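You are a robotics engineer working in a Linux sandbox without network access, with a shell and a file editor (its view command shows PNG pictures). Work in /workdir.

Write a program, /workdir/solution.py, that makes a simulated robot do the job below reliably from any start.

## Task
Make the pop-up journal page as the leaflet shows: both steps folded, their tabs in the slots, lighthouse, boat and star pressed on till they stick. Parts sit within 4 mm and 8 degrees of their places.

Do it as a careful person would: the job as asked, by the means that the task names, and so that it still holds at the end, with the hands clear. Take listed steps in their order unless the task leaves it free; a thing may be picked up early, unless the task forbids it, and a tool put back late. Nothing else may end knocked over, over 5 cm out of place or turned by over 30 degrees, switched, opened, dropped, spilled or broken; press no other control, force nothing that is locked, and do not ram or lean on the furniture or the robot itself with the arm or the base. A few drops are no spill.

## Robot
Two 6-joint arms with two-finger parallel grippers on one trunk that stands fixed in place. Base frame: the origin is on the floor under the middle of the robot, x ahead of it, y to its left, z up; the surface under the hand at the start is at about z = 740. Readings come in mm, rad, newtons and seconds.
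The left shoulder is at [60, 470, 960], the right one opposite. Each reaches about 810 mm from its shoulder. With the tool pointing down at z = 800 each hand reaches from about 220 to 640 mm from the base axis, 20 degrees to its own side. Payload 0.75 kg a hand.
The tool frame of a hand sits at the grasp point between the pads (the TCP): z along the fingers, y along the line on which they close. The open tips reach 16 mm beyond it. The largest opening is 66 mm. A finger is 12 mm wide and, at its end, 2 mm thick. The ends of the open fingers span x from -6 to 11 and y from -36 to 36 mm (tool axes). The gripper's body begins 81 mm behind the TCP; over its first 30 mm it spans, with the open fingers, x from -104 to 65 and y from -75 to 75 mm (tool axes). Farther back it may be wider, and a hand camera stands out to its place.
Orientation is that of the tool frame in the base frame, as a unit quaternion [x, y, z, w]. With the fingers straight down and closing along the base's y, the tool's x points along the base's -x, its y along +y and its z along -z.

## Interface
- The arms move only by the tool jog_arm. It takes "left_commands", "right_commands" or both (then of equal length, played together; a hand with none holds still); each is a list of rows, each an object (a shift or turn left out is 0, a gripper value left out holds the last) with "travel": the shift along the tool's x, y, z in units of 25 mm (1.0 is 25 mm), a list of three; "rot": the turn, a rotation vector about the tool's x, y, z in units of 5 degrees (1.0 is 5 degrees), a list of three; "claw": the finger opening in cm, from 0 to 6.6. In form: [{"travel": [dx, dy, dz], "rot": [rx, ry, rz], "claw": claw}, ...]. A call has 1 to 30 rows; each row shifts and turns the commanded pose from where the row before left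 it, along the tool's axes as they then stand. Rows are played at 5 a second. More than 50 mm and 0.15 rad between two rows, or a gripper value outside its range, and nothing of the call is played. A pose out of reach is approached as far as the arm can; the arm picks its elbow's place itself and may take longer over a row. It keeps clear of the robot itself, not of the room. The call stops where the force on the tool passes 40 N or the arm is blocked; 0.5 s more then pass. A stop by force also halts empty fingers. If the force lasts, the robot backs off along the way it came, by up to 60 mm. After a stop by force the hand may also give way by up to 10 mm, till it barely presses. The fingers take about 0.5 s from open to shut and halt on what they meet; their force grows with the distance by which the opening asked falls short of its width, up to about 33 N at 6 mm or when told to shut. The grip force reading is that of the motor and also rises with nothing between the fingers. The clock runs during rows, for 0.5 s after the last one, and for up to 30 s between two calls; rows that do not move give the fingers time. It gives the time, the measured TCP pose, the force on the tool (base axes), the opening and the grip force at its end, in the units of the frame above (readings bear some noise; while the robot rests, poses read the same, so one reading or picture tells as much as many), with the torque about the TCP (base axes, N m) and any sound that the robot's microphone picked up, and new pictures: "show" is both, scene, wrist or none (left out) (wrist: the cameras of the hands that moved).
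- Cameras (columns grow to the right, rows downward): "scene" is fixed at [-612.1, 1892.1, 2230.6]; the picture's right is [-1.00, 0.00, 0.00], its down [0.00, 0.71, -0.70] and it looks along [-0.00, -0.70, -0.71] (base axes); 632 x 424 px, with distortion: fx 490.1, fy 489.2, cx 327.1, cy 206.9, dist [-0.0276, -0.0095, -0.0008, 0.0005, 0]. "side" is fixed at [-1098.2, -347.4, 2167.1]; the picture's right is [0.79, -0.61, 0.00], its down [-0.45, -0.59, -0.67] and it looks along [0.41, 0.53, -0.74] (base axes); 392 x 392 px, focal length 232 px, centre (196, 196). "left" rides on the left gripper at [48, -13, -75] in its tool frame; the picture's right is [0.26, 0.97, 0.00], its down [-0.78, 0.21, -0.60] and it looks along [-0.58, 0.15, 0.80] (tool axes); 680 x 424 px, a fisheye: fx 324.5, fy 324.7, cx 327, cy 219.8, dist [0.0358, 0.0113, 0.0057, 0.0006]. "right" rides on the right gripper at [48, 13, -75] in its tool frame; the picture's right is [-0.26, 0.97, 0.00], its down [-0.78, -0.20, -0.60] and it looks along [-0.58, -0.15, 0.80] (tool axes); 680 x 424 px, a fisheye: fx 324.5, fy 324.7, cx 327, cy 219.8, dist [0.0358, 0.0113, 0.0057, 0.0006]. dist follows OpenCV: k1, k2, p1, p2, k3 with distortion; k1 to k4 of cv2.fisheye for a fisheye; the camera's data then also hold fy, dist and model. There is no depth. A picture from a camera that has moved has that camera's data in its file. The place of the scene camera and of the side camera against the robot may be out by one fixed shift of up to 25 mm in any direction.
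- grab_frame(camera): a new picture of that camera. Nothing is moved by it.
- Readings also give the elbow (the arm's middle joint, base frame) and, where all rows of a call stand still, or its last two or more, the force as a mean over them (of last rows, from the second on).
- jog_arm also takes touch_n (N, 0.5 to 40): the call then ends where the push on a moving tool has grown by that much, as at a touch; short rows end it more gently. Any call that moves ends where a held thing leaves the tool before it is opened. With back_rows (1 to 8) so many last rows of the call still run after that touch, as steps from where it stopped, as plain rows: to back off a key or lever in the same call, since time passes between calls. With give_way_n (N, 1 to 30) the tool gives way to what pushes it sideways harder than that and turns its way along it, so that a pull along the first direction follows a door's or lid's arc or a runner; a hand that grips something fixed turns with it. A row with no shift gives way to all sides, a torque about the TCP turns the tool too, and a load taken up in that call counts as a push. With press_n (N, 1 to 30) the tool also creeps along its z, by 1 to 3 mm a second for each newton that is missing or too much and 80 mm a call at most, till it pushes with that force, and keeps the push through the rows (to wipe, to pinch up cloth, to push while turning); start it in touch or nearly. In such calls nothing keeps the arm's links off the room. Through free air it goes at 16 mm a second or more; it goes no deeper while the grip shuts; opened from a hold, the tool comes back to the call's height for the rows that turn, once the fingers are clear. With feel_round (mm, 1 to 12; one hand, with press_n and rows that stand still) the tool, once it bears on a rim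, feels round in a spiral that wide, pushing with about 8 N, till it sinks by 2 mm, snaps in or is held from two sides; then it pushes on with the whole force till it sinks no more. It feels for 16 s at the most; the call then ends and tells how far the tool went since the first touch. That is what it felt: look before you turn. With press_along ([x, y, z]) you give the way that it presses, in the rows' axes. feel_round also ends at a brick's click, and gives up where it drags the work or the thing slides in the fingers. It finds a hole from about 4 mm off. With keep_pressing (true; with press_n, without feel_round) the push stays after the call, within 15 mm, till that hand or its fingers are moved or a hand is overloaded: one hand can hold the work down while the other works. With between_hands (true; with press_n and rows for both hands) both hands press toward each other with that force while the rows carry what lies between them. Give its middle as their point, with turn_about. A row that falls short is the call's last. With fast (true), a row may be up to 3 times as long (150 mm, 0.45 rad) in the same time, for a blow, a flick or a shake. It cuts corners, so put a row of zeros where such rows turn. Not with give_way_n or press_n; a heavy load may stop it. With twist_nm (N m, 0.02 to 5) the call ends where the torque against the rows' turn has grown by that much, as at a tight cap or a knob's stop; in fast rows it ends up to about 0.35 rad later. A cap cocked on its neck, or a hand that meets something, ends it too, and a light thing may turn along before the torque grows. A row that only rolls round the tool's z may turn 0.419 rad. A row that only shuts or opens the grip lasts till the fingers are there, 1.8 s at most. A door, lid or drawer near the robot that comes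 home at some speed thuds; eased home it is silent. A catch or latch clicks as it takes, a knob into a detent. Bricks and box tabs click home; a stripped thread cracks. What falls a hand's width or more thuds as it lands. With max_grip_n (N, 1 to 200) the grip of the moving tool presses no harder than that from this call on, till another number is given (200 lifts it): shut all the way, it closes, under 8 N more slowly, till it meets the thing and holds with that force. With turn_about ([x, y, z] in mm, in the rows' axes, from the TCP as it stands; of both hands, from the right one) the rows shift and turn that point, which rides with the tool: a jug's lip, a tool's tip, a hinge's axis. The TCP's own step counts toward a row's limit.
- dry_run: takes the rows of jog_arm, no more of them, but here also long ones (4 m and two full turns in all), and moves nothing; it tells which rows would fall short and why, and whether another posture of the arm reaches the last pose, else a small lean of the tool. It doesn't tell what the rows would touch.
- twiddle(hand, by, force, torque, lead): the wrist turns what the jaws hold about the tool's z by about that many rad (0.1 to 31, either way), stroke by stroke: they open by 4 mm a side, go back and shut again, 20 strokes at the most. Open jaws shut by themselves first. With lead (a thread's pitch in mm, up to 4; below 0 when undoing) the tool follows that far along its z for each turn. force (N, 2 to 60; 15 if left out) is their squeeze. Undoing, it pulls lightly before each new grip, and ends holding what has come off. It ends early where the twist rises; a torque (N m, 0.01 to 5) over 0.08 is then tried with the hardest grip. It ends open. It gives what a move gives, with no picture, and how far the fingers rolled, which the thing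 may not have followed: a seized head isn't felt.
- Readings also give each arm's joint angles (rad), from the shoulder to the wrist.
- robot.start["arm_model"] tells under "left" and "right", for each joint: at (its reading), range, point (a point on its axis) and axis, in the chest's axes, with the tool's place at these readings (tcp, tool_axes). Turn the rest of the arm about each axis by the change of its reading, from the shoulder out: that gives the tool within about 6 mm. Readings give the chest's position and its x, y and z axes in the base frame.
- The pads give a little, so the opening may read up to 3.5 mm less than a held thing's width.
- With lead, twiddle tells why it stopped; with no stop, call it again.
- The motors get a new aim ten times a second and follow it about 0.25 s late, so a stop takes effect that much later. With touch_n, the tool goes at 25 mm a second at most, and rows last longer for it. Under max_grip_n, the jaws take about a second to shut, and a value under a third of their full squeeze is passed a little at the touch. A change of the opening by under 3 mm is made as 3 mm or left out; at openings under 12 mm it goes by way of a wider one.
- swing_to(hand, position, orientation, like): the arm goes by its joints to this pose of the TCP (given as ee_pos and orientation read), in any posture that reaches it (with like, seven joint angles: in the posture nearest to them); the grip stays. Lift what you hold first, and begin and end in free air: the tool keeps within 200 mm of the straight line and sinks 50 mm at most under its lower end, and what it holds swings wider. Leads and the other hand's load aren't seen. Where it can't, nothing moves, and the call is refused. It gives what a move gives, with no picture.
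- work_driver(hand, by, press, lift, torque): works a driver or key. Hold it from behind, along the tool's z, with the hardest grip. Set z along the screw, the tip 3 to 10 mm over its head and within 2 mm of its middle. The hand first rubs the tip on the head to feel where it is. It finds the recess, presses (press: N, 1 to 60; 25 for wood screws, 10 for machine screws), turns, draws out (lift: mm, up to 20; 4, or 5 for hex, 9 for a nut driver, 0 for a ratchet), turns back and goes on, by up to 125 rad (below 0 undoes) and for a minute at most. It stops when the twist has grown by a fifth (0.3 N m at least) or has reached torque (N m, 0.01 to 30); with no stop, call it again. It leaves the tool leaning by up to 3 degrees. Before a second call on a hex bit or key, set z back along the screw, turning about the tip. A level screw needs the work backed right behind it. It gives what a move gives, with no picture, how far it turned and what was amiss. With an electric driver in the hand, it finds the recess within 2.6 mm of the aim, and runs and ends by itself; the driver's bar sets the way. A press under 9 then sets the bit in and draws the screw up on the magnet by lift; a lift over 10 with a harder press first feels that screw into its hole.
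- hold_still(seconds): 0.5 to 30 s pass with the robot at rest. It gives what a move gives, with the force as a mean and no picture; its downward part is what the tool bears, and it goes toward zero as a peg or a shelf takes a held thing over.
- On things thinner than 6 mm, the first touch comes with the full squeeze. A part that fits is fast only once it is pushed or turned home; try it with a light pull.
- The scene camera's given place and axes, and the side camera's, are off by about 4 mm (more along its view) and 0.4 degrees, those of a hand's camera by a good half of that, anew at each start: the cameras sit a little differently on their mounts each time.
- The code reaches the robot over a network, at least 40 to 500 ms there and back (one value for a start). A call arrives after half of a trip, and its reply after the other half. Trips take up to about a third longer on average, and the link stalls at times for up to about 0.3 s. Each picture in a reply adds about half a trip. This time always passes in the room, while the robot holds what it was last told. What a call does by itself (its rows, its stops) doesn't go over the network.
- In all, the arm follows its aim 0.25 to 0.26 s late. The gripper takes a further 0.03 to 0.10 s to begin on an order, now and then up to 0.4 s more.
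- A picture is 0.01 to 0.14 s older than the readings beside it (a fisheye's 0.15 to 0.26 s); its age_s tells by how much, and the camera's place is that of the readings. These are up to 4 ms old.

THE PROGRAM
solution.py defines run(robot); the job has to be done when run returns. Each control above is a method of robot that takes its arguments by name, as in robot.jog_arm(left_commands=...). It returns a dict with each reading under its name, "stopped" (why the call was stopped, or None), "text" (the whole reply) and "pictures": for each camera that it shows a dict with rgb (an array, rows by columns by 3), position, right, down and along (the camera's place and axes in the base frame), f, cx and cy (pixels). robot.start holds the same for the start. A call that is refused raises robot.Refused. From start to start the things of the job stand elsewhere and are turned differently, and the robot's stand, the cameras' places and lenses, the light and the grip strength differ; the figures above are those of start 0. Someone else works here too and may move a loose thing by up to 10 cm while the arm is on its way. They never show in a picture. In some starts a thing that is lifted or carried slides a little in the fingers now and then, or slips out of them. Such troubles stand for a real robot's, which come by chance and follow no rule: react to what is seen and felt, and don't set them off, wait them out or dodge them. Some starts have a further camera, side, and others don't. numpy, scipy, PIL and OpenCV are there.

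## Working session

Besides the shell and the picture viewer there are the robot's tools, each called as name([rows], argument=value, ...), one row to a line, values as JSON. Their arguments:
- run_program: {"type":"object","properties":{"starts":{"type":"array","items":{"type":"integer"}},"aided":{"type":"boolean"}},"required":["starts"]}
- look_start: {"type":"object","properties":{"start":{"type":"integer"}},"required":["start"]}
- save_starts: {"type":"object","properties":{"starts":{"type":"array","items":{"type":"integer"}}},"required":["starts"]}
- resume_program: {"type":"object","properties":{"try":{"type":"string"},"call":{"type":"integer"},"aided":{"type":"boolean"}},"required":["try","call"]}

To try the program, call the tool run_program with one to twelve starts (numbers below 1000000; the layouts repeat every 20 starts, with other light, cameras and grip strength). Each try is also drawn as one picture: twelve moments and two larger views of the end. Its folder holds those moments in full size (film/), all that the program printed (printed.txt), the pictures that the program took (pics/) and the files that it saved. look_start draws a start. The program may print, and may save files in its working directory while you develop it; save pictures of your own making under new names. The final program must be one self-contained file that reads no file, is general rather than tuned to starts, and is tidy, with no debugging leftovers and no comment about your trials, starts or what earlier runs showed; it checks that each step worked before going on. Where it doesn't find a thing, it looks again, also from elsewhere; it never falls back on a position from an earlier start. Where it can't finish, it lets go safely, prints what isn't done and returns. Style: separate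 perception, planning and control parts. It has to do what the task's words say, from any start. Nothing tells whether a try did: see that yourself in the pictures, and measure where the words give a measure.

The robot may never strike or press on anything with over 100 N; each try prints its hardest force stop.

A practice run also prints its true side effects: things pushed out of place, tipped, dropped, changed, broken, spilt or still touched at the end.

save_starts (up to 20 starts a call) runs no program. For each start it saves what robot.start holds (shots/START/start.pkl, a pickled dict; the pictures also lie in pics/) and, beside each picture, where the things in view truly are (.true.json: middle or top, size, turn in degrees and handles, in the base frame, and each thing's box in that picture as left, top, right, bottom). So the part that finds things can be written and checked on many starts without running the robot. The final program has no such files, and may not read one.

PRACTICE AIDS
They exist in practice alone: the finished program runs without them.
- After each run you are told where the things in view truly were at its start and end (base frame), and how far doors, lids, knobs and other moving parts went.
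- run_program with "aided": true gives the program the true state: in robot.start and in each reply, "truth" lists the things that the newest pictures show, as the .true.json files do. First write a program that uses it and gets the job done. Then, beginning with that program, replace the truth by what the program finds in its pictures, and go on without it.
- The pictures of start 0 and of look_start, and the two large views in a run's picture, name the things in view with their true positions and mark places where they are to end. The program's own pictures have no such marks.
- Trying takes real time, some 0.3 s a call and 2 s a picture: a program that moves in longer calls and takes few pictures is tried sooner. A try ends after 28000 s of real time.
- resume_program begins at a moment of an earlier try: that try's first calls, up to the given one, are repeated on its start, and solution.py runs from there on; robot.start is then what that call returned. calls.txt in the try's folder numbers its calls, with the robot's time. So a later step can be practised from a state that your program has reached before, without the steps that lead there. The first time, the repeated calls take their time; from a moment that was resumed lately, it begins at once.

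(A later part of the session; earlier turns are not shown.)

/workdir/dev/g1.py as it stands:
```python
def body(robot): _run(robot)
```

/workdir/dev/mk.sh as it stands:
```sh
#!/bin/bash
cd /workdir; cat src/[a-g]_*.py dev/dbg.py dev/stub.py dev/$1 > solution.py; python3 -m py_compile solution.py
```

run_program(starts=[100,102,106,109,111,112,113,121,135,139])

```text
start 100: the program ran to its end; ended at 924 s after 436 calls; force stops 0; side effects: none; picture: runs/068_start100/film.png
truly, at the start (base frame, mm): gummed lighthouse cutout middle [302.0, 250.0, 796.0], turned -90.0 degrees; gummed boat cutout middle [300.0, -190.0, 783.0], turned -90.0 degrees; gummed paper star middle [400.0, 250.0, 779.0], turned -90.0 degrees; pop-up page low step back middle [341.0, -22.0, 750.0], turned to 0.1 degrees (shut 90.0, open 0.0); pop-up page middle [252.0, 30.0, 750.0], turned -90.0 degrees; pop-up page low step top middle [386.0, -22.0, 750.0], turned to 0.0 degrees (shut 90.0, open 0.0); pop-up project board middle [330.0, 30.0, 759.0], turned -90.0 degrees; pop-up page tall step back middle [348.0, 88.0, 750.0], turned to 0.1 degrees (shut 90.0, open 0.0); cotton cloth middle [498.0, 569.0, 759.0], its own corners [[570.0, 681.0, 755.0], [473.0, 645.0, 741.0], [364.0, 637.0, 741.0], [544.0, 463.0, 741.0]], 31% lying open; pop-up page low step face middle [431.0, -22.0, 750.0], turned to 0.0 degrees (shut 90.0, open 0.0); pop-up page tall step top middle [393.0, 88.0, 750.0], turned to 0.0 degrees (shut 90.0, open 0.0); pop-up page tall step face middle [438.0, 88.0, 750.0], turned to 0.0 degrees (shut 90.0, open 0.0); pop-up leaflet middle [613.0, 28.0, 873.0], turned -90.0 degrees
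truly, at the end (base frame, mm): gummed lighthouse cutout middle [326.0, 91.0, 798.0], turned -90.0 degrees; gummed boat cutout middle [314.0, -18.0, 785.0], turned -90.0 degrees; gummed paper star middle [266.0, 96.0, 751.0], turned -90.0 degrees; pop-up page tall step top middle [347.0, 92.0, 802.0], turned to 88.5 degrees (shut 90.0, open 0.0); pop-up page tall step face middle [328.0, 92.0, 777.0], turned to 92.1 degrees (shut 90.0, open 0.0); pop-up page low step top middle [342.0, -18.0, 788.0], turned to 92.8 degrees (shut 90.0, open 0.0); pop-up page tall step back middle [366.0, 92.0, 776.0], turned to 90.5 degrees (shut 90.0, open 0.0); pop-up page low step face middle [316.0, -18.0, 769.0], turned to 88.4 degrees (shut 90.0, open 0.0); pop-up page low step back middle [367.0, -18.0, 769.0], turned to 87.0 degrees (shut 90.0, open 0.0); cotton cloth middle [498.0, 569.0, 759.0], its own corners [[570.0, 681.0, 755.0], [473.0, 645.0, 741.0], [364.0, 637.0, 741.0], [544.0, 463.0, 741.0]], 31% lying open; pop-up page middle [296.0, 34.0, 750.0], turned -90.0 degrees; pop-up project board middle [333.0, 30.0, 759.0], turned -90.0 degrees
truly, parts that move: pop-up page low step back turns from 90 (shut) to 0 (open) degrees: 0.1 at the start, 0 to 87.2 on the way, 87 at the end; pop-up page low step top turns from 90 (shut) to 0 (open) degrees: 0 at the start, 0 to 111.4 on the way, 92.8 at the end; pop-up page tall step back turns from 90 (shut) to 0 (open) degrees: 0.1 at the start, 0 to 133.9 on the way, 90.5 at the end; pop-up page low step face turns from 90 (shut) to 0 (open) degrees: 0 at the start, 0 to 99.2 on the way, 88.4 at the end; pop-up page tall step top turns from 90 (shut) to 0 (open) degrees: 0 at the start, 0 to 111.6 on the way, 88.5 at the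 end; pop-up page tall step face turns from 90 (shut) to 0 (open) degrees: 0 at the start, 0 to 94.9 on the way, 92.1 at the end
The lighthouse sits 1.0 mm and 0.9 degrees off its place.
The boat sits 1.5 mm and 1.4 degrees off its place.
The star sits 0.4 mm and 0.3 degrees off its place.
The page is done.

start 102: the program ran to its end; ended at 789 s after 382 calls; force stops 0; side effects: none; picture: runs/068_start102/film.png
truly, at the start (base frame, mm): gummed lighthouse cutout middle [402.0, 250.0, 796.0], turned -90.0 degrees; gummed boat cutout middle [400.0, -190.0, 783.0], turned -90.0 degrees; gummed paper star middle [500.0, 250.0, 779.0], turned -90.0 degrees; pop-up page middle [352.0, 30.0, 750.0], turned -90.0 degrees; pop-up page low step back middle [441.0, -22.0, 750.0], turned to 0.1 degrees (shut 90.0, open 0.0); pop-up project board middle [430.0, 30.0, 759.0], turned -90.0 degrees; pop-up page low step top middle [486.0, -22.0, 750.0], turned to 0.0 degrees (shut 90.0, open 0.0); pop-up page tall step back middle [448.0, 88.0, 750.0], turned to 0.1 degrees (shut 90.0, open 0.0); pop-up page low step face middle [531.0, -22.0, 750.0], turned to 0.0 degrees (shut 90.0, open 0.0); pop-up page tall step top middle [493.0, 88.0, 750.0], turned to 0.0 degrees (shut 90.0, open 0.0); pop-up page tall step face middle [538.0, 88.0, 750.0], turned to 0.0 degrees (shut 90.0, open 0.0); pop-up leaflet middle [705.0, 30.0, 873.0], turned -90.0 degrees
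truly, at the end (base frame, mm): gummed lighthouse cutout middle [386.0, 92.0, 798.0], turned -90.0 degrees; gummed boat cutout middle [374.0, -17.0, 785.0], turned -89.0 degrees; gummed paper star middle [326.0, 96.0, 752.0], turned -90.0 degrees; pop-up page tall step top middle [407.0, 93.0, 802.0], turned to 88.2 degrees (shut 90.0, open 0.0); pop-up page tall step face middle [388.0, 93.0, 777.0], turned to 92.5 degrees (shut 90.0, open 0.0); pop-up page tall step back middle [426.0, 93.0, 776.0], turned to 90.4 degrees (shut 90.0, open 0.0); pop-up page low step top middle [402.0, -17.0, 788.0], turned to 91.2 degrees (shut 90.0, open 0.0); pop-up page low step face middle [376.0, -17.0, 769.0], turned to 90.1 degrees (shut 90.0, open 0.0); pop-up page low step back middle [428.0, -17.0, 769.0], turned to 88.7 degrees (shut 90.0, open 0.0); cotton cloth middle [598.0, 569.0, 759.0], its own corners [[669.0, 681.0, 755.0], [573.0, 645.0, 741.0], [464.0, 637.0, 741.0], [644.0, 463.0, 741.0]], 31% lying open; pop-up page middle [357.0, 34.0, 750.0], turned -89.0 degrees; pop-up project board middle [432.0, 30.0, 759.0], turned -90.0 degrees
truly, parts that move: pop-up page low step back turns from 90 (shut) to 0 (open) degrees: 0.1 at the start, 0 to 89.6 on the way, 88.7 at the end; pop-up page low step top turns from 90 (shut) to 0 (open) degrees: 0 at the start, 0 to 114.1 on the way, 91.2 at the end; pop-up page tall step back turns from 90 (shut) to 0 (open) degrees: 0.1 at the start, 0 to 134.2 on the way, 90.4 at the end; pop-up page low step face turns from 90 (shut) to 0 (open) degrees: 0 at the start, 0 to 99.9 on the way, 90.1 at the end; pop-up page tall step top turns from 90 (shut) to 0 (open) degrees: 0 at the start, 0 to 108.6 on the way, 88.2 at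 the end; pop-up page tall step face turns from 90 (shut) to 0 (open) degrees: 0 at the start, 0 to 96.3 on the way, 92.5 at the end
The lighthouse sits 0.7 mm and 0.7 degrees off its place.
The boat sits 0.7 mm and 0.3 degrees off its place.
The star sits 0.3 mm and 0.3 degrees off its place.
The page is done.

start 106: the program ran to its end; ended at 724 s after 317 calls; force stops 0; side effects: none; picture: runs/068_start106/film.png
truly, at the start (base frame, mm): gummed lighthouse cutout middle [352.0, 200.0, 796.0], turned -90.0 degrees; gummed boat cutout middle [350.0, -240.0, 783.0], turned -90.0 degrees; gummed paper star middle [450.0, 200.0, 779.0], turned -90.0 degrees; pop-up page low step back middle [391.0, -72.0, 750.0], turned to 0.1 degrees (shut 90.0, open 0.0); pop-up page middle [302.0, -20.0, 750.0], turned -90.0 degrees; pop-up page low step top middle [436.0, -72.0, 750.0], turned to 0.0 degrees (shut 90.0, open 0.0); pop-up project board middle [380.0, -20.0, 759.0], turned -90.0 degrees; pop-up page low step face middle [481.0, -72.0, 750.0], turned to 0.0 degrees (shut 90.0, open 0.0); pop-up page tall step back middle [398.0, 38.0, 750.0], turned to 0.1 degrees (shut 90.0, open 0.0); pop-up page tall step top middle [443.0, 38.0, 750.0], turned to 0.0 degrees (shut 90.0, open 0.0); pop-up page tall step face middle [488.0, 38.0, 750.0], turned to 0.0 degrees (shut 90.0, open 0.0); pop-up leaflet middle [655.0, -20.0, 873.0], turned -90.0 degrees
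truly, at the end (base frame, mm): gummed lighthouse cutout middle [337.0, 38.0, 798.0], turned -90.0 degrees; gummed boat cutout middle [331.0, -72.0, 815.0], turned -91.0 degrees; gummed paper star middle [452.0, 200.0, 779.0], turned -90.0 degrees; pop-up page tall step top middle [357.0, 38.0, 803.0], turned to 88.7 degrees (shut 90.0, open 0.0); pop-up page low step face middle [320.0, -72.0, 806.0], turned to 63.0 degrees (shut 90.0, open 0.0); pop-up page low step top middle [358.0, -72.0, 802.0], turned to 65.0 degrees (shut 90.0, open 0.0); pop-up page tall step face middle [339.0, 38.0, 777.0], turned to 92.1 degrees (shut 90.0, open 0.0); pop-up page tall step back middle [376.0, 38.0, 776.0], turned to 89.8 degrees (shut 90.0, open 0.0); pop-up page low step back middle [378.0, -72.0, 769.0], turned to 82.4 degrees (shut 90.0, open 0.0); cotton cloth middle [548.0, 519.0, 759.0], its own corners [[620.0, 631.0, 755.0], [523.0, 595.0, 741.0], [414.0, 587.0, 741.0], [594.0, 413.0, 741.0]], 31% lying open; pop-up page middle [306.0, -20.0, 750.0], turned -91.0 degrees; pop-up project board middle [382.0, -20.0, 759.0], turned -90.0 degrees
truly, parts that move: pop-up page low step back turns from 90 (shut) to 0 (open) degrees: 0.1 at the start, 0 to 86.6 on the way, 82.4 at the end; pop-up page low step top turns from 90 (shut) to 0 (open) degrees: 0 at the start, 0 to 109.1 on the way, 65 at the end; pop-up page low step face turns from 90 (shut) to 0 (open) degrees: 0 at the start, 0 to 105.9 on the way, 63 at the end; pop-up page tall step back turns from 90 (shut) to 0 (open) degrees: 0.1 at the start, 0 to 135.5 on the way, 89.8 at the end; pop-up page tall step top turns from 90 (shut) to 0 (open) degrees: 0 at the start, 0 to 106.9 on the way, 88.7 at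 the end; pop-up page tall step face turns from 90 (shut) to 0 (open) degrees: 0 at the start, 0 to 94 on the way, 92.1 at the end
The lighthouse sits 0.8 mm and 0.3 degrees off its place.
Stopped: the boat does not stand at its step.  Not done: the boat, the star.

start 109: the program ran to its end; ended at 856 s after 427 calls; force stops 0; side effects: none; picture: runs/068_start109/film.png
truly, at the start (base frame, mm): gummed lighthouse cutout middle [302.0, 150.0, 796.0], turned -90.0 degrees; gummed boat cutout middle [300.0, -290.0, 783.0], turned -90.0 degrees; gummed paper star middle [400.0, 150.0, 779.0], turned -90.0 degrees; pop-up page low step back middle [341.0, -122.0, 750.0], turned to 0.1 degrees (shut 90.0, open 0.0); pop-up page low step top middle [386.0, -122.0, 750.0], turned to 0.0 degrees (shut 90.0, open 0.0); pop-up page middle [252.0, -70.0, 750.0], turned -90.0 degrees; pop-up page tall step back middle [348.0, -12.0, 750.0], turned to 0.1 degrees (shut 90.0, open 0.0); pop-up project board middle [330.0, -70.0, 759.0], turned -90.0 degrees; pop-up page low step face middle [431.0, -122.0, 750.0], turned to 0.0 degrees (shut 90.0, open 0.0); pop-up page tall step top middle [393.0, -12.0, 750.0], turned to 0.0 degrees (shut 90.0, open 0.0); pop-up page tall step face middle [438.0, -12.0, 750.0], turned to 0.0 degrees (shut 90.0, open 0.0); pop-up leaflet middle [608.0, -64.0, 873.0], turned -90.0 degrees
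truly, at the end (base frame, mm): gummed lighthouse cutout middle [330.0, -6.0, 798.0], turned -91.0 degrees; gummed boat cutout middle [316.0, -118.0, 785.0], turned -91.0 degrees; gummed paper star middle [271.0, -1.0, 751.0], turned -91.0 degrees; pop-up page tall step top middle [351.0, -7.0, 803.0], turned to 88.2 degrees (shut 90.0, open 0.0); pop-up page tall step face middle [333.0, -7.0, 778.0], turned to 92.4 degrees (shut 90.0, open 0.0); pop-up page tall step back middle [370.0, -7.0, 776.0], turned to 90.0 degrees (shut 90.0, open 0.0); pop-up page low step top middle [344.0, -117.0, 788.0], turned to 91.4 degrees (shut 90.0, open 0.0); pop-up page low step face middle [318.0, -117.0, 769.0], turned to 90.0 degrees (shut 90.0, open 0.0); pop-up page low step back middle [369.0, -117.0, 769.0], turned to 88.7 degrees (shut 90.0, open 0.0); cotton cloth middle [498.0, 469.0, 759.0], its own corners [[569.0, 581.0, 755.0], [473.0, 545.0, 741.0], [364.0, 537.0, 741.0], [544.0, 363.0, 741.0]], 31% lying open; pop-up page middle [299.0, -64.0, 750.0], turned -91.0 degrees; pop-up project board middle [332.0, -70.0, 759.0], turned -90.0 degrees
truly, parts that move: pop-up page low step back turns from 90 (shut) to 0 (open) degrees: 0.1 at the start, 0 to 89.5 on the way, 88.7 at the end; pop-up page low step top turns from 90 (shut) to 0 (open) degrees: 0 at the start, 0 to 112.6 on the way, 91.4 at the end; pop-up page tall step back turns from 90 (shut) to 0 (open) degrees: 0.1 at the start, 0 to 134.3 on the way, 90 at the end; pop-up page low step face turns from 90 (shut) to 0 (open) degrees: 0 at the start, 0 to 97.7 on the way, 90 at the end; pop-up page tall step top turns from 90 (shut) to 0 (open) degrees: 0 at the start, 0 to 110.9 on the way, 88.2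 at the end; pop-up page tall step face turns from 90 (shut) to 0 (open) degrees: 0 at the start, 0 to 94.9 on the way, 92.4 at the end
The lighthouse sits 0.4 mm and 0.5 degrees off its place.
The boat sits 1.0 mm and 0.3 degrees off its place.
The star sits 1.1 mm and 0.3 degrees off its place.
The page is done.

start 111: the program ran to its end; ended at 795 s after 380 calls; force stops 0; side effects: none; picture: runs/068_start111/film.png
truly, at the start (base frame, mm): gummed lighthouse cutout middle [352.0, 250.0, 796.0], turned -90.0 degrees; gummed boat cutout middle [350.0, -190.0, 783.0], turned -90.0 degrees; gummed paper star middle [450.0, 250.0, 779.0], turned -90.0 degrees; pop-up page tall step back middle [398.0, 88.0, 750.0], turned to 0.1 degrees (shut 90.0, open 0.0); pop-up page tall step top middle [443.0, 88.0, 750.0], turned to 0.0 degrees (shut 90.0, open 0.0); pop-up page middle [302.0, 30.0, 750.0], turned -90.0 degrees; pop-up page tall step face middle [488.0, 88.0, 750.0], turned to 0.0 degrees (shut 90.0, open 0.0); pop-up page low step back middle [391.0, -22.0, 750.0], turned to 0.1 degrees (shut 90.0, open 0.0); pop-up project board middle [380.0, 30.0, 759.0], turned -90.0 degrees; pop-up page low step top middle [436.0, -22.0, 750.0], turned to 0.0 degrees (shut 90.0, open 0.0); pop-up page low step face middle [481.0, -22.0, 750.0], turned to 0.0 degrees (shut 90.0, open 0.0); pop-up leaflet middle [662.0, 49.0, 873.0], turned -89.0 degrees; cotton cloth middle [548.0, 569.0, 759.0], its own corners [[620.0, 681.0, 755.0], [523.0, 645.0, 741.0], [414.0, 637.0, 741.0], [594.0, 463.0, 741.0]], 31% lying open
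truly, at the end (base frame, mm): gummed lighthouse cutout middle [336.0, 93.0, 798.0], turned -90.0 degrees; gummed boat cutout middle [324.0, -16.0, 785.0], turned -90.0 degrees; gummed paper star middle [275.0, 99.0, 752.0], turned -90.0 degrees; pop-up page tall step top middle [357.0, 95.0, 803.0], turned to 88.1 degrees (shut 90.0, open 0.0); pop-up page tall step face middle [338.0, 95.0, 778.0], turned to 92.6 degrees (shut 90.0, open 0.0); pop-up page tall step back middle [376.0, 95.0, 776.0], turned to 90.0 degrees (shut 90.0, open 0.0); pop-up page low step top middle [352.0, -15.0, 789.0], turned to 90.1 degrees (shut 90.0, open 0.0); pop-up page low step face middle [326.0, -16.0, 771.0], turned to 91.3 degrees (shut 90.0, open 0.0); pop-up page low step back middle [378.0, -15.0, 769.0], turned to 88.3 degrees (shut 90.0, open 0.0); cotton cloth middle [548.0, 569.0, 759.0], its own corners [[620.0, 681.0, 755.0], [523.0, 645.0, 741.0], [414.0, 637.0, 741.0], [594.0, 463.0, 741.0]], 31% lying open; pop-up page middle [307.0, 36.0, 750.0], turned -90.0 degrees; pop-up project board middle [382.0, 31.0, 759.0], turned -90.0 degrees
truly, parts that move: pop-up page tall step back turns from 90 (shut) to 0 (open) degrees: 0.1 at the start, -0 to 133.8 on the way, 90 at the end; pop-up page tall step top turns from 90 (shut) to 0 (open) degrees: 0 at the start, 0 to 110.3 on the way, 88.1 at the end; pop-up page tall step face turns from 90 (shut) to 0 (open) degrees: 0 at the start, 0 to 97.8 on the way, 92.6 at the end; pop-up page low step back turns from 90 (shut) to 0 (open) degrees: 0.1 at the start, 0 to 88.8 on the way, 88.3 at the end; pop-up page low step top turns from 90 (shut) to 0 (open) degrees: 0 at the start, 0 to 111.7 on the way, 90.1 at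 the end; pop-up page low step face turns from 90 (shut) to 0 (open) degrees: 0 at the start, 0 to 97 on the way, 91.3 at the end
The lighthouse sits 1.4 mm and 0.4 degrees off its place.
The boat sits 0.9 mm and 0.4 degrees off its place.
The star sits 0.9 mm and 0.1 degrees off its place.
The page is done.

start 112: the program ran to its end; ended at 806 s after 396 calls; force stops 0; side effects: none; picture: runs/068_start112/film.png
truly, at the start (base frame, mm): gummed lighthouse cutout middle [302.0, 200.0, 796.0], turned -90.0 degrees; gummed boat cutout middle [300.0, -240.0, 783.0], turned -90.0 degrees; gummed paper star middle [400.0, 200.0, 779.0], turned -90.0 degrees; pop-up page low step back middle [341.0, -72.0, 750.0], turned to 0.1 degrees (shut 90.0, open 0.0); pop-up page low step top middle [386.0, -72.0, 750.0], turned to 0.0 degrees (shut 90.0, open 0.0); pop-up page low step face middle [431.0, -72.0, 750.0], turned to 0.0 degrees (shut 90.0, open 0.0); pop-up project board middle [330.0, -20.0, 759.0], turned -90.0 degrees; pop-up page middle [252.0, -20.0, 750.0], turned -90.0 degrees; pop-up page tall step back middle [348.0, 38.0, 750.0], turned to 0.1 degrees (shut 90.0, open 0.0); pop-up page tall step top middle [393.0, 38.0, 750.0], turned to 0.0 degrees (shut 90.0, open 0.0); pop-up page tall step face middle [438.0, 38.0, 750.0], turned to 0.0 degrees (shut 90.0, open 0.0); pop-up leaflet middle [605.0, -20.0, 873.0], turned -90.0 degrees; cotton cloth middle [498.0, 519.0, 759.0], its own corners [[570.0, 631.0, 755.0], [473.0, 595.0, 741.0], [364.0, 587.0, 741.0], [544.0, 413.0, 741.0]], 31% lying open
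truly, at the end (base frame, mm): gummed lighthouse cutout middle [326.0, 40.0, 798.0], turned -90.0 degrees; gummed boat cutout middle [313.0, -70.0, 785.0], turned -90.0 degrees; gummed paper star middle [265.0, 45.0, 752.0], turned -90.0 degrees; pop-up page tall step top middle [347.0, 41.0, 802.0], turned to 89.1 degrees (shut 90.0, open 0.0); pop-up page tall step face middle [328.0, 41.0, 777.0], turned to 91.6 degrees (shut 90.0, open 0.0); pop-up page tall step back middle [366.0, 41.0, 776.0], turned to 90.3 degrees (shut 90.0, open 0.0); pop-up page low step top middle [341.0, -69.0, 788.0], turned to 90.8 degrees (shut 90.0, open 0.0); pop-up page low step face middle [315.0, -69.0, 769.0], turned to 90.6 degrees (shut 90.0, open 0.0); pop-up page low step back middle [367.0, -69.0, 769.0], turned to 89.2 degrees (shut 90.0, open 0.0); cotton cloth middle [498.0, 519.0, 759.0], its own corners [[570.0, 631.0, 755.0], [473.0, 595.0, 741.0], [364.0, 587.0, 741.0], [544.0, 413.0, 741.0]], 31% lying open; pop-up page middle [296.0, -17.0, 750.0], turned -90.0 degrees; pop-up project board middle [332.0, -19.0, 759.0], turned -90.0 degrees
truly, parts that move: pop-up page low step back turns from 90 (shut) to 0 (open) degrees: 0.1 at the start, 0 to 91.1 on the way, 89.2 at the end; pop-up page low step top turns from 90 (shut) to 0 (open) degrees: 0 at the start, 0 to 109.4 on the way, 90.8 at the end; pop-up page low step face turns from 90 (shut) to 0 (open) degrees: 0 at the start, 0 to 96.2 on the way, 90.6 at the end; pop-up page tall step back turns from 90 (shut) to 0 (open) degrees: 0.1 at the start, 0 to 131.5 on the way, 90.3 at the end; pop-up page tall step top turns from 90 (shut) to 0 (open) degrees: 0 at the start, 0 to 110.1 on the way, 89.1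 at the end; pop-up page tall step face turns from 90 (shut) to 0 (open) degrees: 0 at the start, 0 to 94.7 on the way, 91.6 at the end
The lighthouse sits 1.6 mm and 0.7 degrees off its place.
The boat sits 1.1 mm and 0.6 degrees off its place.
The star sits 0.6 mm and 0.2 degrees off its place.
The page is done.

start 113: the program ran to its end; ended at 783 s after 383 calls; force stops 0; side effects: none; picture: runs/068_start113/film.png
truly, at the start (base frame, mm): gummed lighthouse cutout middle [402.0, 200.0, 796.0], turned -90.0 degrees; gummed boat cutout middle [400.0, -240.0, 783.0], turned -90.0 degrees; gummed paper star middle [500.0, 200.0, 779.0], turned -90.0 degrees; pop-up page middle [352.0, -20.0, 750.0], turned -90.0 degrees; pop-up page low step back middle [441.0, -72.0, 750.0], turned to 0.1 degrees (shut 90.0, open 0.0); pop-up project board middle [430.0, -20.0, 759.0], turned -90.0 degrees; pop-up page low step top middle [486.0, -72.0, 750.0], turned to 0.0 degrees (shut 90.0, open 0.0); pop-up page tall step back middle [448.0, 38.0, 750.0], turned to 0.1 degrees (shut 90.0, open 0.0); pop-up page tall step top middle [493.0, 38.0, 750.0], turned to 0.0 degrees (shut 90.0, open 0.0); pop-up page low step face middle [531.0, -72.0, 750.0], turned to 0.0 degrees (shut 90.0, open 0.0); pop-up page tall step face middle [538.0, 38.0, 750.0], turned to 0.0 degrees (shut 90.0, open 0.0)
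truly, at the end (base frame, mm): gummed lighthouse cutout middle [384.0, 37.0, 798.0], turned -90.0 degrees; gummed boat cutout middle [370.0, -71.0, 786.0], turned -90.0 degrees; gummed paper star middle [324.0, 44.0, 752.0], turned -91.0 degrees; pop-up page tall step top middle [405.0, 39.0, 802.0], turned to 90.0 degrees (shut 90.0, open 0.0); pop-up page tall step face middle [386.0, 39.0, 777.0], turned to 90.7 degrees (shut 90.0, open 0.0); pop-up page low step top middle [398.0, -71.0, 788.0], turned to 91.4 degrees (shut 90.0, open 0.0); pop-up page tall step back middle [424.0, 39.0, 776.0], turned to 89.1 degrees (shut 90.0, open 0.0); pop-up page low step face middle [372.0, -71.0, 770.0], turned to 90.0 degrees (shut 90.0, open 0.0); pop-up page low step back middle [424.0, -71.0, 769.0], turned to 88.0 degrees (shut 90.0, open 0.0); cotton cloth middle [598.0, 519.0, 759.0], its own corners [[669.0, 631.0, 755.0], [573.0, 595.0, 741.0], [464.0, 587.0, 741.0], [644.0, 413.0, 741.0]], 31% lying open; pop-up page middle [353.0, -19.0, 750.0], turned -90.0 degrees; pop-up project board middle [432.0, -20.0, 759.0], turned -90.0 degrees
truly, parts that move: pop-up page low step back turns from 90 (shut) to 0 (open) degrees: 0.1 at the start, 0 to 94 on the way, 88 at the end; pop-up page low step top turns from 90 (shut) to 0 (open) degrees: 0 at the start, 0 to 110.3 on the way, 91.4 at the end; pop-up page tall step back turns from 90 (shut) to 0 (open) degrees: 0.1 at the start, -0 to 132.8 on the way, 89.1 at the end; pop-up page tall step top turns from 90 (shut) to 0 (open) degrees: 0 at the start, 0 to 115.1 on the way, 90 at the end; pop-up page low step face turns from 90 (shut) to 0 (open) degrees: 0 at the start, 0 to 96.6 on the way, 90 at the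 end; pop-up page tall step face turns from 90 (shut) to 0 (open) degrees: 0 at the start, 0 to 93.5 on the way, 90.7 at the end
The lighthouse sits 2.3 mm and 0.6 degrees off its place.
The boat sits 1.2 mm and 0.9 degrees off its place.
The star sits 1.0 mm and 0.8 degrees off its place.
The page is done.

start 121: the program ran to its end; ended at 824 s after 422 calls; force stops 0; side effects: none; picture: runs/068_start121/film.png
truly, at the start (base frame, mm): gummed lighthouse cutout middle [302.0, 250.0, 796.0], turned -90.0 degrees; gummed boat cutout middle [300.0, -190.0, 783.0], turned -90.0 degrees; gummed paper star middle [400.0, 250.0, 779.0], turned -90.0 degrees; pop-up page low step back middle [341.0, -22.0, 750.0], turned to 0.1 degrees (shut 90.0, open 0.0); pop-up page low step top middle [386.0, -22.0, 750.0], turned to 0.0 degrees (shut 90.0, open 0.0); pop-up page low step face middle [431.0, -22.0, 750.0], turned to 0.0 degrees (shut 90.0, open 0.0); pop-up project board middle [330.0, 30.0, 759.0], turned -90.0 degrees; pop-up page middle [252.0, 30.0, 750.0], turned -90.0 degrees; pop-up page tall step back middle [348.0, 88.0, 750.0], turned to 0.1 degrees (shut 90.0, open 0.0); pop-up page tall step top middle [393.0, 88.0, 750.0], turned to 0.0 degrees (shut 90.0, open 0.0); pop-up page tall step face middle [438.0, 88.0, 750.0], turned to 0.0 degrees (shut 90.0, open 0.0); pop-up leaflet middle [605.0, 30.0, 873.0], turned -90.0 degrees; cotton cloth middle [498.0, 569.0, 759.0], its own corners [[570.0, 681.0, 755.0], [473.0, 645.0, 741.0], [364.0, 637.0, 741.0], [544.0, 463.0, 741.0]], 31% lying open
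truly, at the end (base frame, mm): gummed lighthouse cutout middle [323.0, 91.0, 798.0], turned -93.0 degrees; gummed boat cutout middle [306.0, -19.0, 785.0], turned -93.0 degrees; gummed paper star middle [264.0, 98.0, 752.0], turned -94.0 degrees; pop-up page tall step top middle [344.0, 89.0, 803.0], turned to 88.2 degrees (shut 90.0, open 0.0); pop-up page tall step face middle [326.0, 90.0, 778.0], turned to 92.5 degrees (shut 90.0, open 0.0); pop-up page low step top middle [334.0, -20.0, 788.0], turned to 92.3 degrees (shut 90.0, open 0.0); pop-up page tall step back middle [363.0, 88.0, 776.0], turned to 89.9 degrees (shut 90.0, open 0.0); pop-up page low step face middle [308.0, -19.0, 769.0], turned to 89.0 degrees (shut 90.0, open 0.0); pop-up page low step back middle [359.0, -21.0, 769.0], turned to 87.5 degrees (shut 90.0, open 0.0); cotton cloth middle [498.0, 569.0, 759.0], its own corners [[570.0, 681.0, 755.0], [473.0, 645.0, 741.0], [364.0, 637.0, 741.0], [544.0, 463.0, 741.0]], 31% lying open; pop-up page middle [291.0, 34.0, 750.0], turned -93.0 degrees; pop-up project board middle [332.0, 30.0, 759.0], turned -90.0 degrees
truly, parts that move: pop-up page low step back turns from 90 (shut) to 0 (open) degrees: 0.1 at the start, 0 to 89.5 on the way, 87.5 at the end; pop-up page low step top turns from 90 (shut) to 0 (open) degrees: 0 at the start, -0.1 to 111.2 on the way, 92.3 at the end; pop-up page low step face turns from 90 (shut) to 0 (open) degrees: 0 at the start, 0 to 96.1 on the way, 89 at the end; pop-up page tall step back turns from 90 (shut) to 0 (open) degrees: 0.1 at the start, 0 to 134.3 on the way, 89.9 at the end; pop-up page tall step top turns from 90 (shut) to 0 (open) degrees: 0 at the start, 0 to 109.5 on the way, 88.2 at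 the end; pop-up page tall step face turns from 90 (shut) to 0 (open) degrees: 0 at the start, 0 to 95.5 on the way, 92.5 at the end
The lighthouse sits 0.9 mm and 0.4 degrees off its place.
The boat sits 1.3 mm and 0.8 degrees off its place.
The star sits 0.6 mm and 1.2 degrees off its place.
The page is done.

start 135: the program ran to its end; ended at 861 s after 383 calls; force stops 0; side effects: none; picture: runs/068_start135/film.png
truly, at the start (base frame, mm): gummed lighthouse cutout middle [352.0, 200.0, 796.0], turned -90.0 degrees; gummed boat cutout middle [350.0, -240.0, 783.0], turned -90.0 degrees; gummed paper star middle [450.0, 200.0, 779.0], turned -90.0 degrees; pop-up page low step back middle [391.0, -72.0, 750.0], turned to 0.1 degrees (shut 90.0, open 0.0); pop-up page middle [302.0, -20.0, 750.0], turned -90.0 degrees; pop-up page low step top middle [436.0, -72.0, 750.0], turned to 0.0 degrees (shut 90.0, open 0.0); pop-up project board middle [380.0, -20.0, 759.0], turned -90.0 degrees; pop-up page low step face middle [481.0, -72.0, 750.0], turned to 0.0 degrees (shut 90.0, open 0.0); pop-up page tall step back middle [398.0, 38.0, 750.0], turned to 0.1 degrees (shut 90.0, open 0.0); pop-up page tall step top middle [443.0, 38.0, 750.0], turned to 0.0 degrees (shut 90.0, open 0.0); pop-up page tall step face middle [488.0, 38.0, 750.0], turned to 0.0 degrees (shut 90.0, open 0.0); pop-up leaflet middle [663.0, -14.0, 873.0], turned -92.0 degrees
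truly, at the end (base frame, mm): gummed lighthouse cutout middle [333.0, 41.0, 798.0], turned -90.0 degrees; gummed boat cutout middle [320.0, -67.0, 785.0], turned -90.0 degrees; gummed paper star middle [272.0, 46.0, 752.0], turned -90.0 degrees; pop-up page tall step top middle [354.0, 42.0, 802.0], turned to 90.3 degrees (shut 90.0, open 0.0); pop-up page tall step face middle [335.0, 42.0, 777.0], turned to 90.4 degrees (shut 90.0, open 0.0); pop-up page tall step back middle [372.0, 42.0, 776.0], turned to 89.2 degrees (shut 90.0, open 0.0); pop-up page low step top middle [348.0, -68.0, 788.0], turned to 90.6 degrees (shut 90.0, open 0.0); pop-up page low step face middle [322.0, -69.0, 770.0], turned to 90.7 degrees (shut 90.0, open 0.0); pop-up page low step back middle [373.0, -68.0, 769.0], turned to 88.5 degrees (shut 90.0, open 0.0); cotton cloth middle [548.0, 519.0, 759.0], its own corners [[620.0, 631.0, 755.0], [523.0, 595.0, 741.0], [414.0, 587.0, 741.0], [594.0, 413.0, 741.0]], 31% lying open; pop-up page middle [302.0, -17.0, 750.0], turned -90.0 degrees; pop-up project board middle [382.0, -20.0, 759.0], turned -90.0 degrees
truly, parts that move: pop-up page low step back turns from 90 (shut) to 0 (open) degrees: 0.1 at the start, 0 to 89.6 on the way, 88.5 at the end; pop-up page low step top turns from 90 (shut) to 0 (open) degrees: 0 at the start, 0 to 113.1 on the way, 90.6 at the end; pop-up page low step face turns from 90 (shut) to 0 (open) degrees: 0 at the start, 0 to 101.7 on the way, 90.7 at the end; pop-up page tall step back turns from 90 (shut) to 0 (open) degrees: 0.1 at the start, -0 to 132.6 on the way, 89.2 at the end; pop-up page tall step top turns from 90 (shut) to 0 (open) degrees: 0 at the start, 0 to 105.8 on the way, 90.3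 at the end; pop-up page tall step face turns from 90 (shut) to 0 (open) degrees: 0 at the start, 0 to 95.5 on the way, 90.4 at the end
The lighthouse sits 0.9 mm and 0.4 degrees off its place.
The boat sits 1.5 mm and 0.4 degrees off its place.
The star sits 1.2 mm and 0.6 degrees off its place.
The page is done.

start 139: the program ran to its end; ended at 559 s after 262 calls; force stops 0; side effects: popup boat is still touched; picture: runs/068_start139/film.png
truly, at the start (base frame, mm): gummed lighthouse cutout middle [402.0, 250.0, 796.0], turned -90.0 degrees; gummed boat cutout middle [400.0, -190.0, 783.0], turned -90.0 degrees; gummed paper star middle [500.0, 250.0, 779.0], turned -90.0 degrees; pop-up page middle [352.0, 30.0, 750.0], turned -90.0 degrees; pop-up page low step back middle [441.0, -22.0, 750.0], turned to 0.1 degrees (shut 90.0, open 0.0); pop-up page low step top middle [486.0, -22.0, 750.0], turned to 0.0 degrees (shut 90.0, open 0.0); pop-up project board middle [430.0, 30.0, 759.0], turned -90.0 degrees; pop-up page low step face middle [531.0, -22.0, 750.0], turned to 0.0 degrees (shut 90.0, open 0.0); pop-up page tall step back middle [448.0, 88.0, 750.0], turned to 0.1 degrees (shut 90.0, open 0.0); pop-up page tall step top middle [493.0, 88.0, 750.0], turned to 0.0 degrees (shut 90.0, open 0.0); pop-up page tall step face middle [538.0, 88.0, 750.0], turned to 0.0 degrees (shut 90.0, open 0.0); cotton cloth middle [598.0, 569.0, 759.0], its own corners [[669.0, 681.0, 755.0], [573.0, 645.0, 741.0], [464.0, 637.0, 741.0], [644.0, 463.0, 741.0]], 31% lying open
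truly, at the end (base frame, mm): gummed lighthouse cutout middle [384.0, 91.0, 798.0], turned -89.0 degrees; gummed boat cutout middle [371.0, -331.0, 986.0], turned -176.0 degrees; gummed paper star middle [501.0, 250.0, 779.0], turned -90.0 degrees; pop-up page tall step top middle [405.0, 91.0, 802.0], turned to 91.0 degrees (shut 90.0, open 0.0); pop-up page low step top middle [404.0, -19.0, 789.0], turned to 94.3 degrees (shut 90.0, open 0.0); pop-up page tall step face middle [386.0, 90.0, 776.0], turned to 90.1 degrees (shut 90.0, open 0.0); pop-up page tall step back middle [424.0, 91.0, 776.0], turned to 89.2 degrees (shut 90.0, open 0.0); pop-up page low step face middle [376.0, -20.0, 771.0], turned to 85.3 degrees (shut 90.0, open 0.0); pop-up page low step back middle [428.0, -19.0, 769.0], turned to 84.1 degrees (shut 90.0, open 0.0); cotton cloth middle [598.0, 569.0, 759.0], its own corners [[669.0, 681.0, 755.0], [573.0, 645.0, 741.0], [464.0, 637.0, 741.0], [644.0, 463.0, 741.0]], 31% lying open; pop-up page middle [355.0, 32.0, 750.0], turned -89.0 degrees; pop-up project board middle [431.0, 30.0, 759.0], turned -90.0 degrees
truly, parts that move: pop-up page low step back turns from 90 (shut) to 0 (open) degrees: 0.1 at the start, 0 to 86.8 on the way, 84.1 at the end; pop-up page low step top turns from 90 (shut) to 0 (open) degrees: 0 at the start, 0 to 112.8 on the way, 94.3 at the end; pop-up page low step face turns from 90 (shut) to 0 (open) degrees: 0 at the start, 0 to 100 on the way, 85.3 at the end; pop-up page tall step back turns from 90 (shut) to 0 (open) degrees: 0.1 at the start, 0 to 132.6 on the way, 89.2 at the end; pop-up page tall step top turns from 90 (shut) to 0 (open) degrees: 0 at the start, 0 to 109 on the way, 91 at the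 end; pop-up page tall step face turns from 90 (shut) to 0 (open) degrees: 0 at the start, 0 to 97.1 on the way, 90.1 at the end
The lighthouse sits 1.0 mm and 0.4 degrees off its place.
Stopped: the boat does not stand at its step.  Not done: the boat, the star.
```

```bash
cd /workdir; ls runs/068_start106 runs/068_start106/pics | head -80; tail -5 runs/068_start106/calls.txt; cat dev/r.sh dev/u.sh
```

```text
runs/068_start106:
calls.txt
film
film.png
pics
printed.txt
solution.py

runs/068_start106/pics:
000_left.json
000_left.png
000_right.json
000_right.png
000_scene.json
000_scene.png
000_side.json
000_side.png
006_right.json
006_right.png
008_right.json
008_right.png
011_right.json
011_right.png
014_right.json
014_right.png
015_right.json
015_right.png
021_left.json
021_left.png
023_left.json
023_left.png
026_left.json
026_left.png
028_left.json
028_left.png
035_right.json
035_right.png
036_right.json
036_right.png
046_left.json
046_left.png
087_left.json
087_left.png
097_left.json
097_left.png
115_left.json
115_left.png
127_left.json
127_left.png
135_right.json
135_right.png
171_right.json
171_right.png
191_right.json
191_right.png
202_left.json
202_left.png
217_left.json
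217_left.png
221_left.json
221_left.png
233_left.json
233_left.png
237_right.json
237_right.png
246_left.json
246_left.png
276_left.json
276_left.png
277_left.json
277_left.png
282_right.json
282_right.png
297_right.json
297_right.png
302_right.json
302_right.png
314_right.json
314_right.png
318_left.json
313 715.0 s jog_arm
314 716.6 s jog_arm
315 717.9 s jog_arm
316 719.7 s jog_arm
317 724.0 s jog_arm
#!/bin/bash
# compact cutout history of runs: dev/r.sh 065
for r in /workdir/runs/$1_start*; do echo "== $(basename $r)"; python3 - $r <<'P'
import re,sys
out=[];last=None
L=open(sys.argv[1]+'/notes.txt').read().split('\n')
rows=[]
for l in L:
    m=re.match(r'#(\d+) (stand_cutout|shear_off|press_cutout):(\d+) . \[[^]]*\] m \[([^]]*)\] w ([\d.]+) g(\d+) pg(\S+) \[([^]]*)\] yaw (\S+) tilt (\d+) \[([^]]*)\]',l)
    if m: rows.append(m.groups())
    elif l.startswith('SEE view_cutout') or l.startswith('PRINT'): rows.append(l)
s=''
for i,r in enumerate(rows):
    if isinstance(r,str):
        if r.startswith('PRINT'): s+=' '+r[6:].replace(' mm and ','mm/').replace(' degrees off its place.','').replace('The ','').replace(' sits','')+'\n'
        continue
    n,f,ln,m,w,g,pg,p,yaw,t,fo=r; m=m.split(); p=p.split(); face=sum(map(int,fo.split()))-180
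    nx=rows[i+1] if i+1<len(rows) and not isinstance(rows[i+1],str) else None
    if f=='stand_cutout' and nx and nx[1]=='shear_off' and float(w)<3: s+=f'land {p[0]},{p[1]} t{t} f{face}'
    elif f=='shear_off': s+=f' |z{m[2]} {p[0]} t{t}'
    elif f=='stand_cutout' and float(w)>30 and not nx: s+=f' |up {p[0]},{p[1]} t{t} f{face}\n '
    elif f=='press_cutout' and nx and float(w)<float(nx[4])-4 and int(g)>1: s+=f' [x{m[0]} t{t} f{face}>t{nx[9]}]'
print(s.rstrip())
P
done
#!/bin/bash
# tuck history: dev/u.sh 066 low|tall
for r in /workdir/runs/$1_start*; do [ -f $r/notes.txt ] && python3 - $r $2 <<'P'
import re,sys
L=open(sys.argv[1]+'/notes.txt').read()
L=L[L.index('checkpoint latch.'+sys.argv[2]):].split('checkpoint make_room')[0].split('\n')
s=sys.argv[1].split('start')[1];k=0
for l in L:
    m=re.match(r'#(\d+) tuck_in:(\d+) (.) \[([^]]*)\] m \[([^]]*)\] w ([\d.]+) g(\d+) pg\S+ \[([^]]*)\] tab \[([^]]*)\](.*)',l)
    if m:
        n,ln,h,p,mi,w,g,f,tab,rest=m.groups(); p=p.split()
        if h!='lr'[sys.argv[2]=='low']: continue
        if int(p[2])>45: k=0; continue
        k+=1
        if k==1: s+=' ##'
        elif float(w)<65: s+=f' z{p[2]} w{float(w):.0f} ({tab.strip()})'+('C' if 'click' in rest else '')
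print(s)
P
done
```

View /workdir/runs/068_start106/film.png

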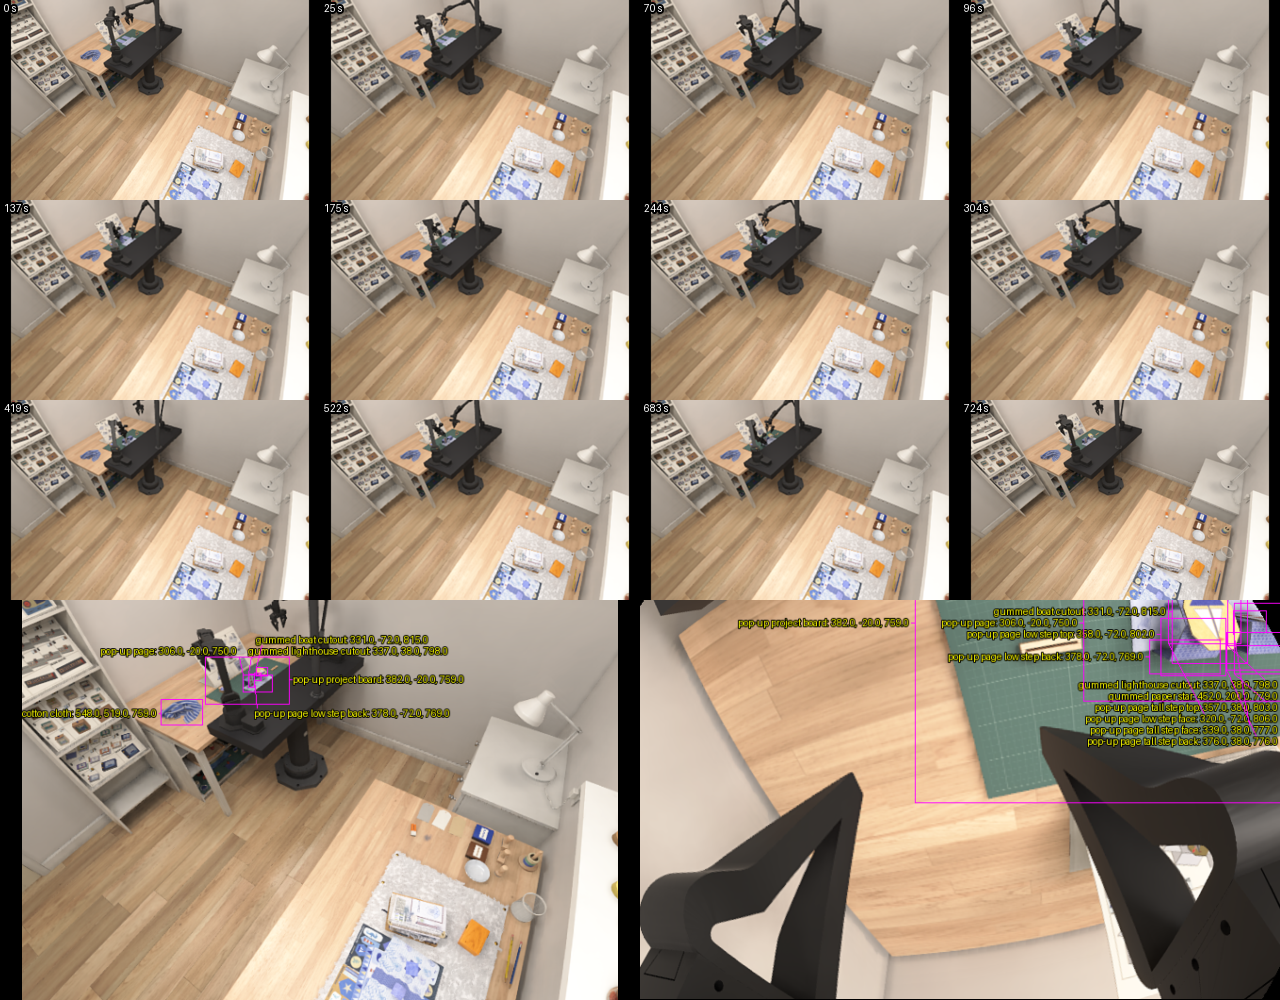

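View /workdir/runs/068_start139/film.png

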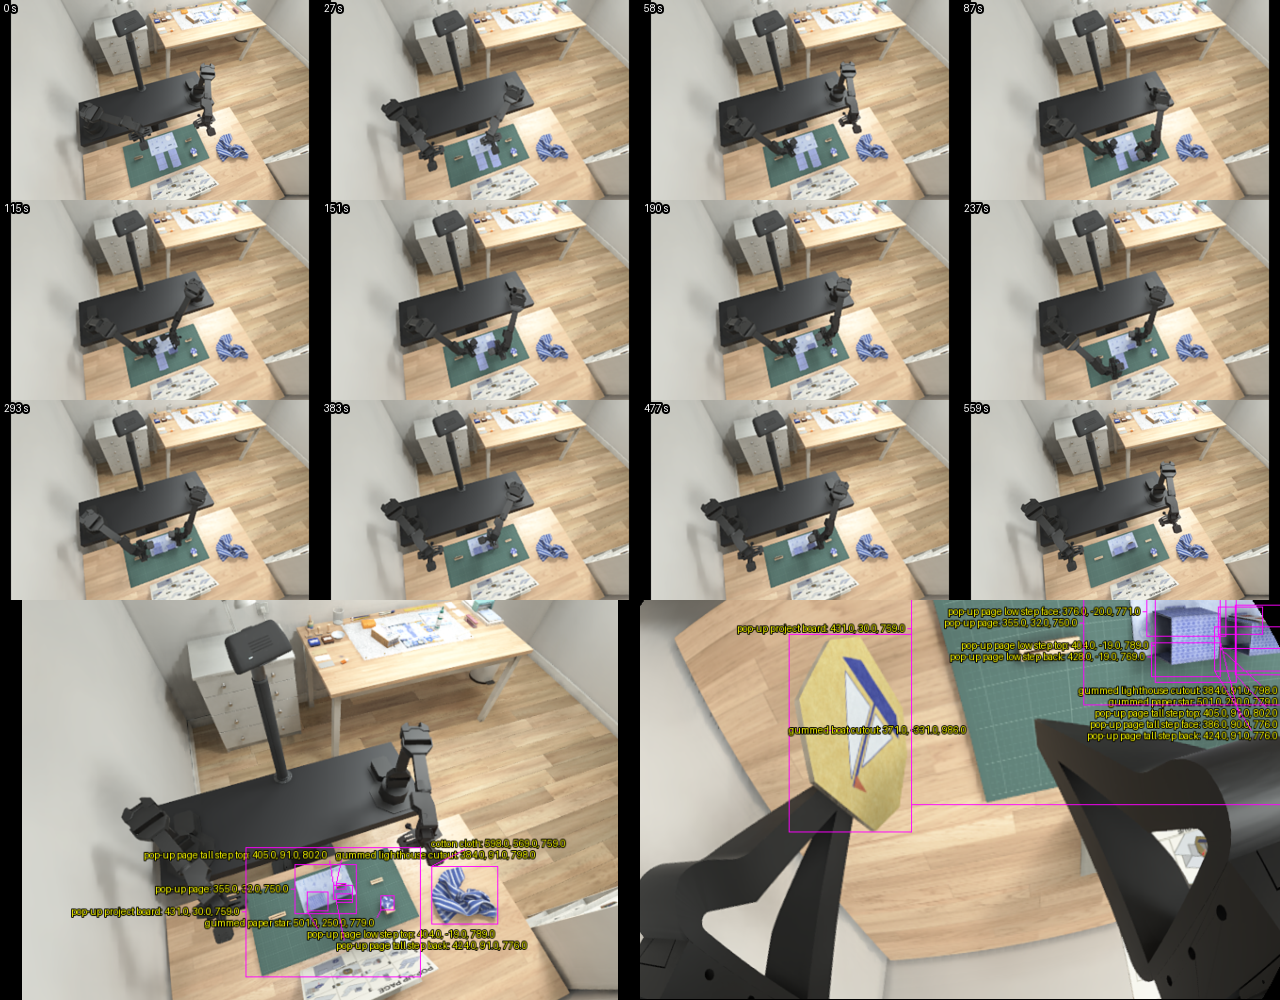

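```bash
cd /workdir && ls runs/068_start106/pics/*.png | tail -14; ls runs/068_start139/pics/*.png | tail -12; cat dev/mont.py; dev/mk.sh g1.py
```

```text
runs/068_start106/pics/221_left.png
runs/068_start106/pics/233_left.png
runs/068_start106/pics/237_right.png
runs/068_start106/pics/246_left.png
runs/068_start106/pics/276_left.png
runs/068_start106/pics/277_left.png
runs/068_start106/pics/282_right.png
runs/068_start106/pics/297_right.png
runs/068_start106/pics/302_right.png
runs/068_start106/pics/314_right.png
runs/068_start106/pics/318_left.png
runs/068_start106/pics/327_right.png
runs/068_start106/pics/355_right.png
runs/068_start106/pics/359_right.png
runs/068_start139/pics/193_left.png
runs/068_start139/pics/205_left.png
runs/068_start139/pics/208_left.png
runs/068_start139/pics/220_left.png
runs/068_start139/pics/223_right.png
runs/068_start139/pics/232_left.png
runs/068_start139/pics/262_left.png
runs/068_start139/pics/267_right.png
runs/068_start139/pics/279_right.png
runs/068_start139/pics/282_right.png
runs/068_start139/pics/295_right.png
runs/068_start139/pics/299_right.png
import sys
from PIL import Image, ImageDraw
def mont(files,out,cols=2,scale=1.0,rot=False,crop=None):
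    ims=[Image.open(f).convert('RGB') for f in files]
    if crop: ims=[i.crop(crop) for i in ims]
    if rot: ims=[i.rotate(180) for i in ims]
    ims=[i.resize((int(i.width*scale),int(i.height*scale)),Image.LANCZOS) for i in ims]
    w=max(i.width for i in ims);h=max(i.height for i in ims)
    W=Image.new('RGB',(w*cols,h*((len(ims)+cols-1)//cols)))
    for k,(im,f) in enumerate(zip(ims,files)):
        ImageDraw.Draw(im).text((3,3),f.split('/')[-1],fill=(255,0,0)); W.paste(im,((k%cols)*w,(k//cols)*h))
    W.save(out)
if __name__=='__main__':
    import argparse
    a=argparse.ArgumentParser(); a.add_argument('files',nargs='+'); a.add_argument('-o',default='/workdir/pics/a.png'); a.add_argument('-c',type=int,default=2); a.add_argument('-s',type=float,default=1); a.add_argument('-r',action='store_true'); a.add_argument('--crop',type=int,nargs=4)
    a=a.parse_args(); mont(a.files,a.o,a.c,a.s,a.r,a.crop)
```

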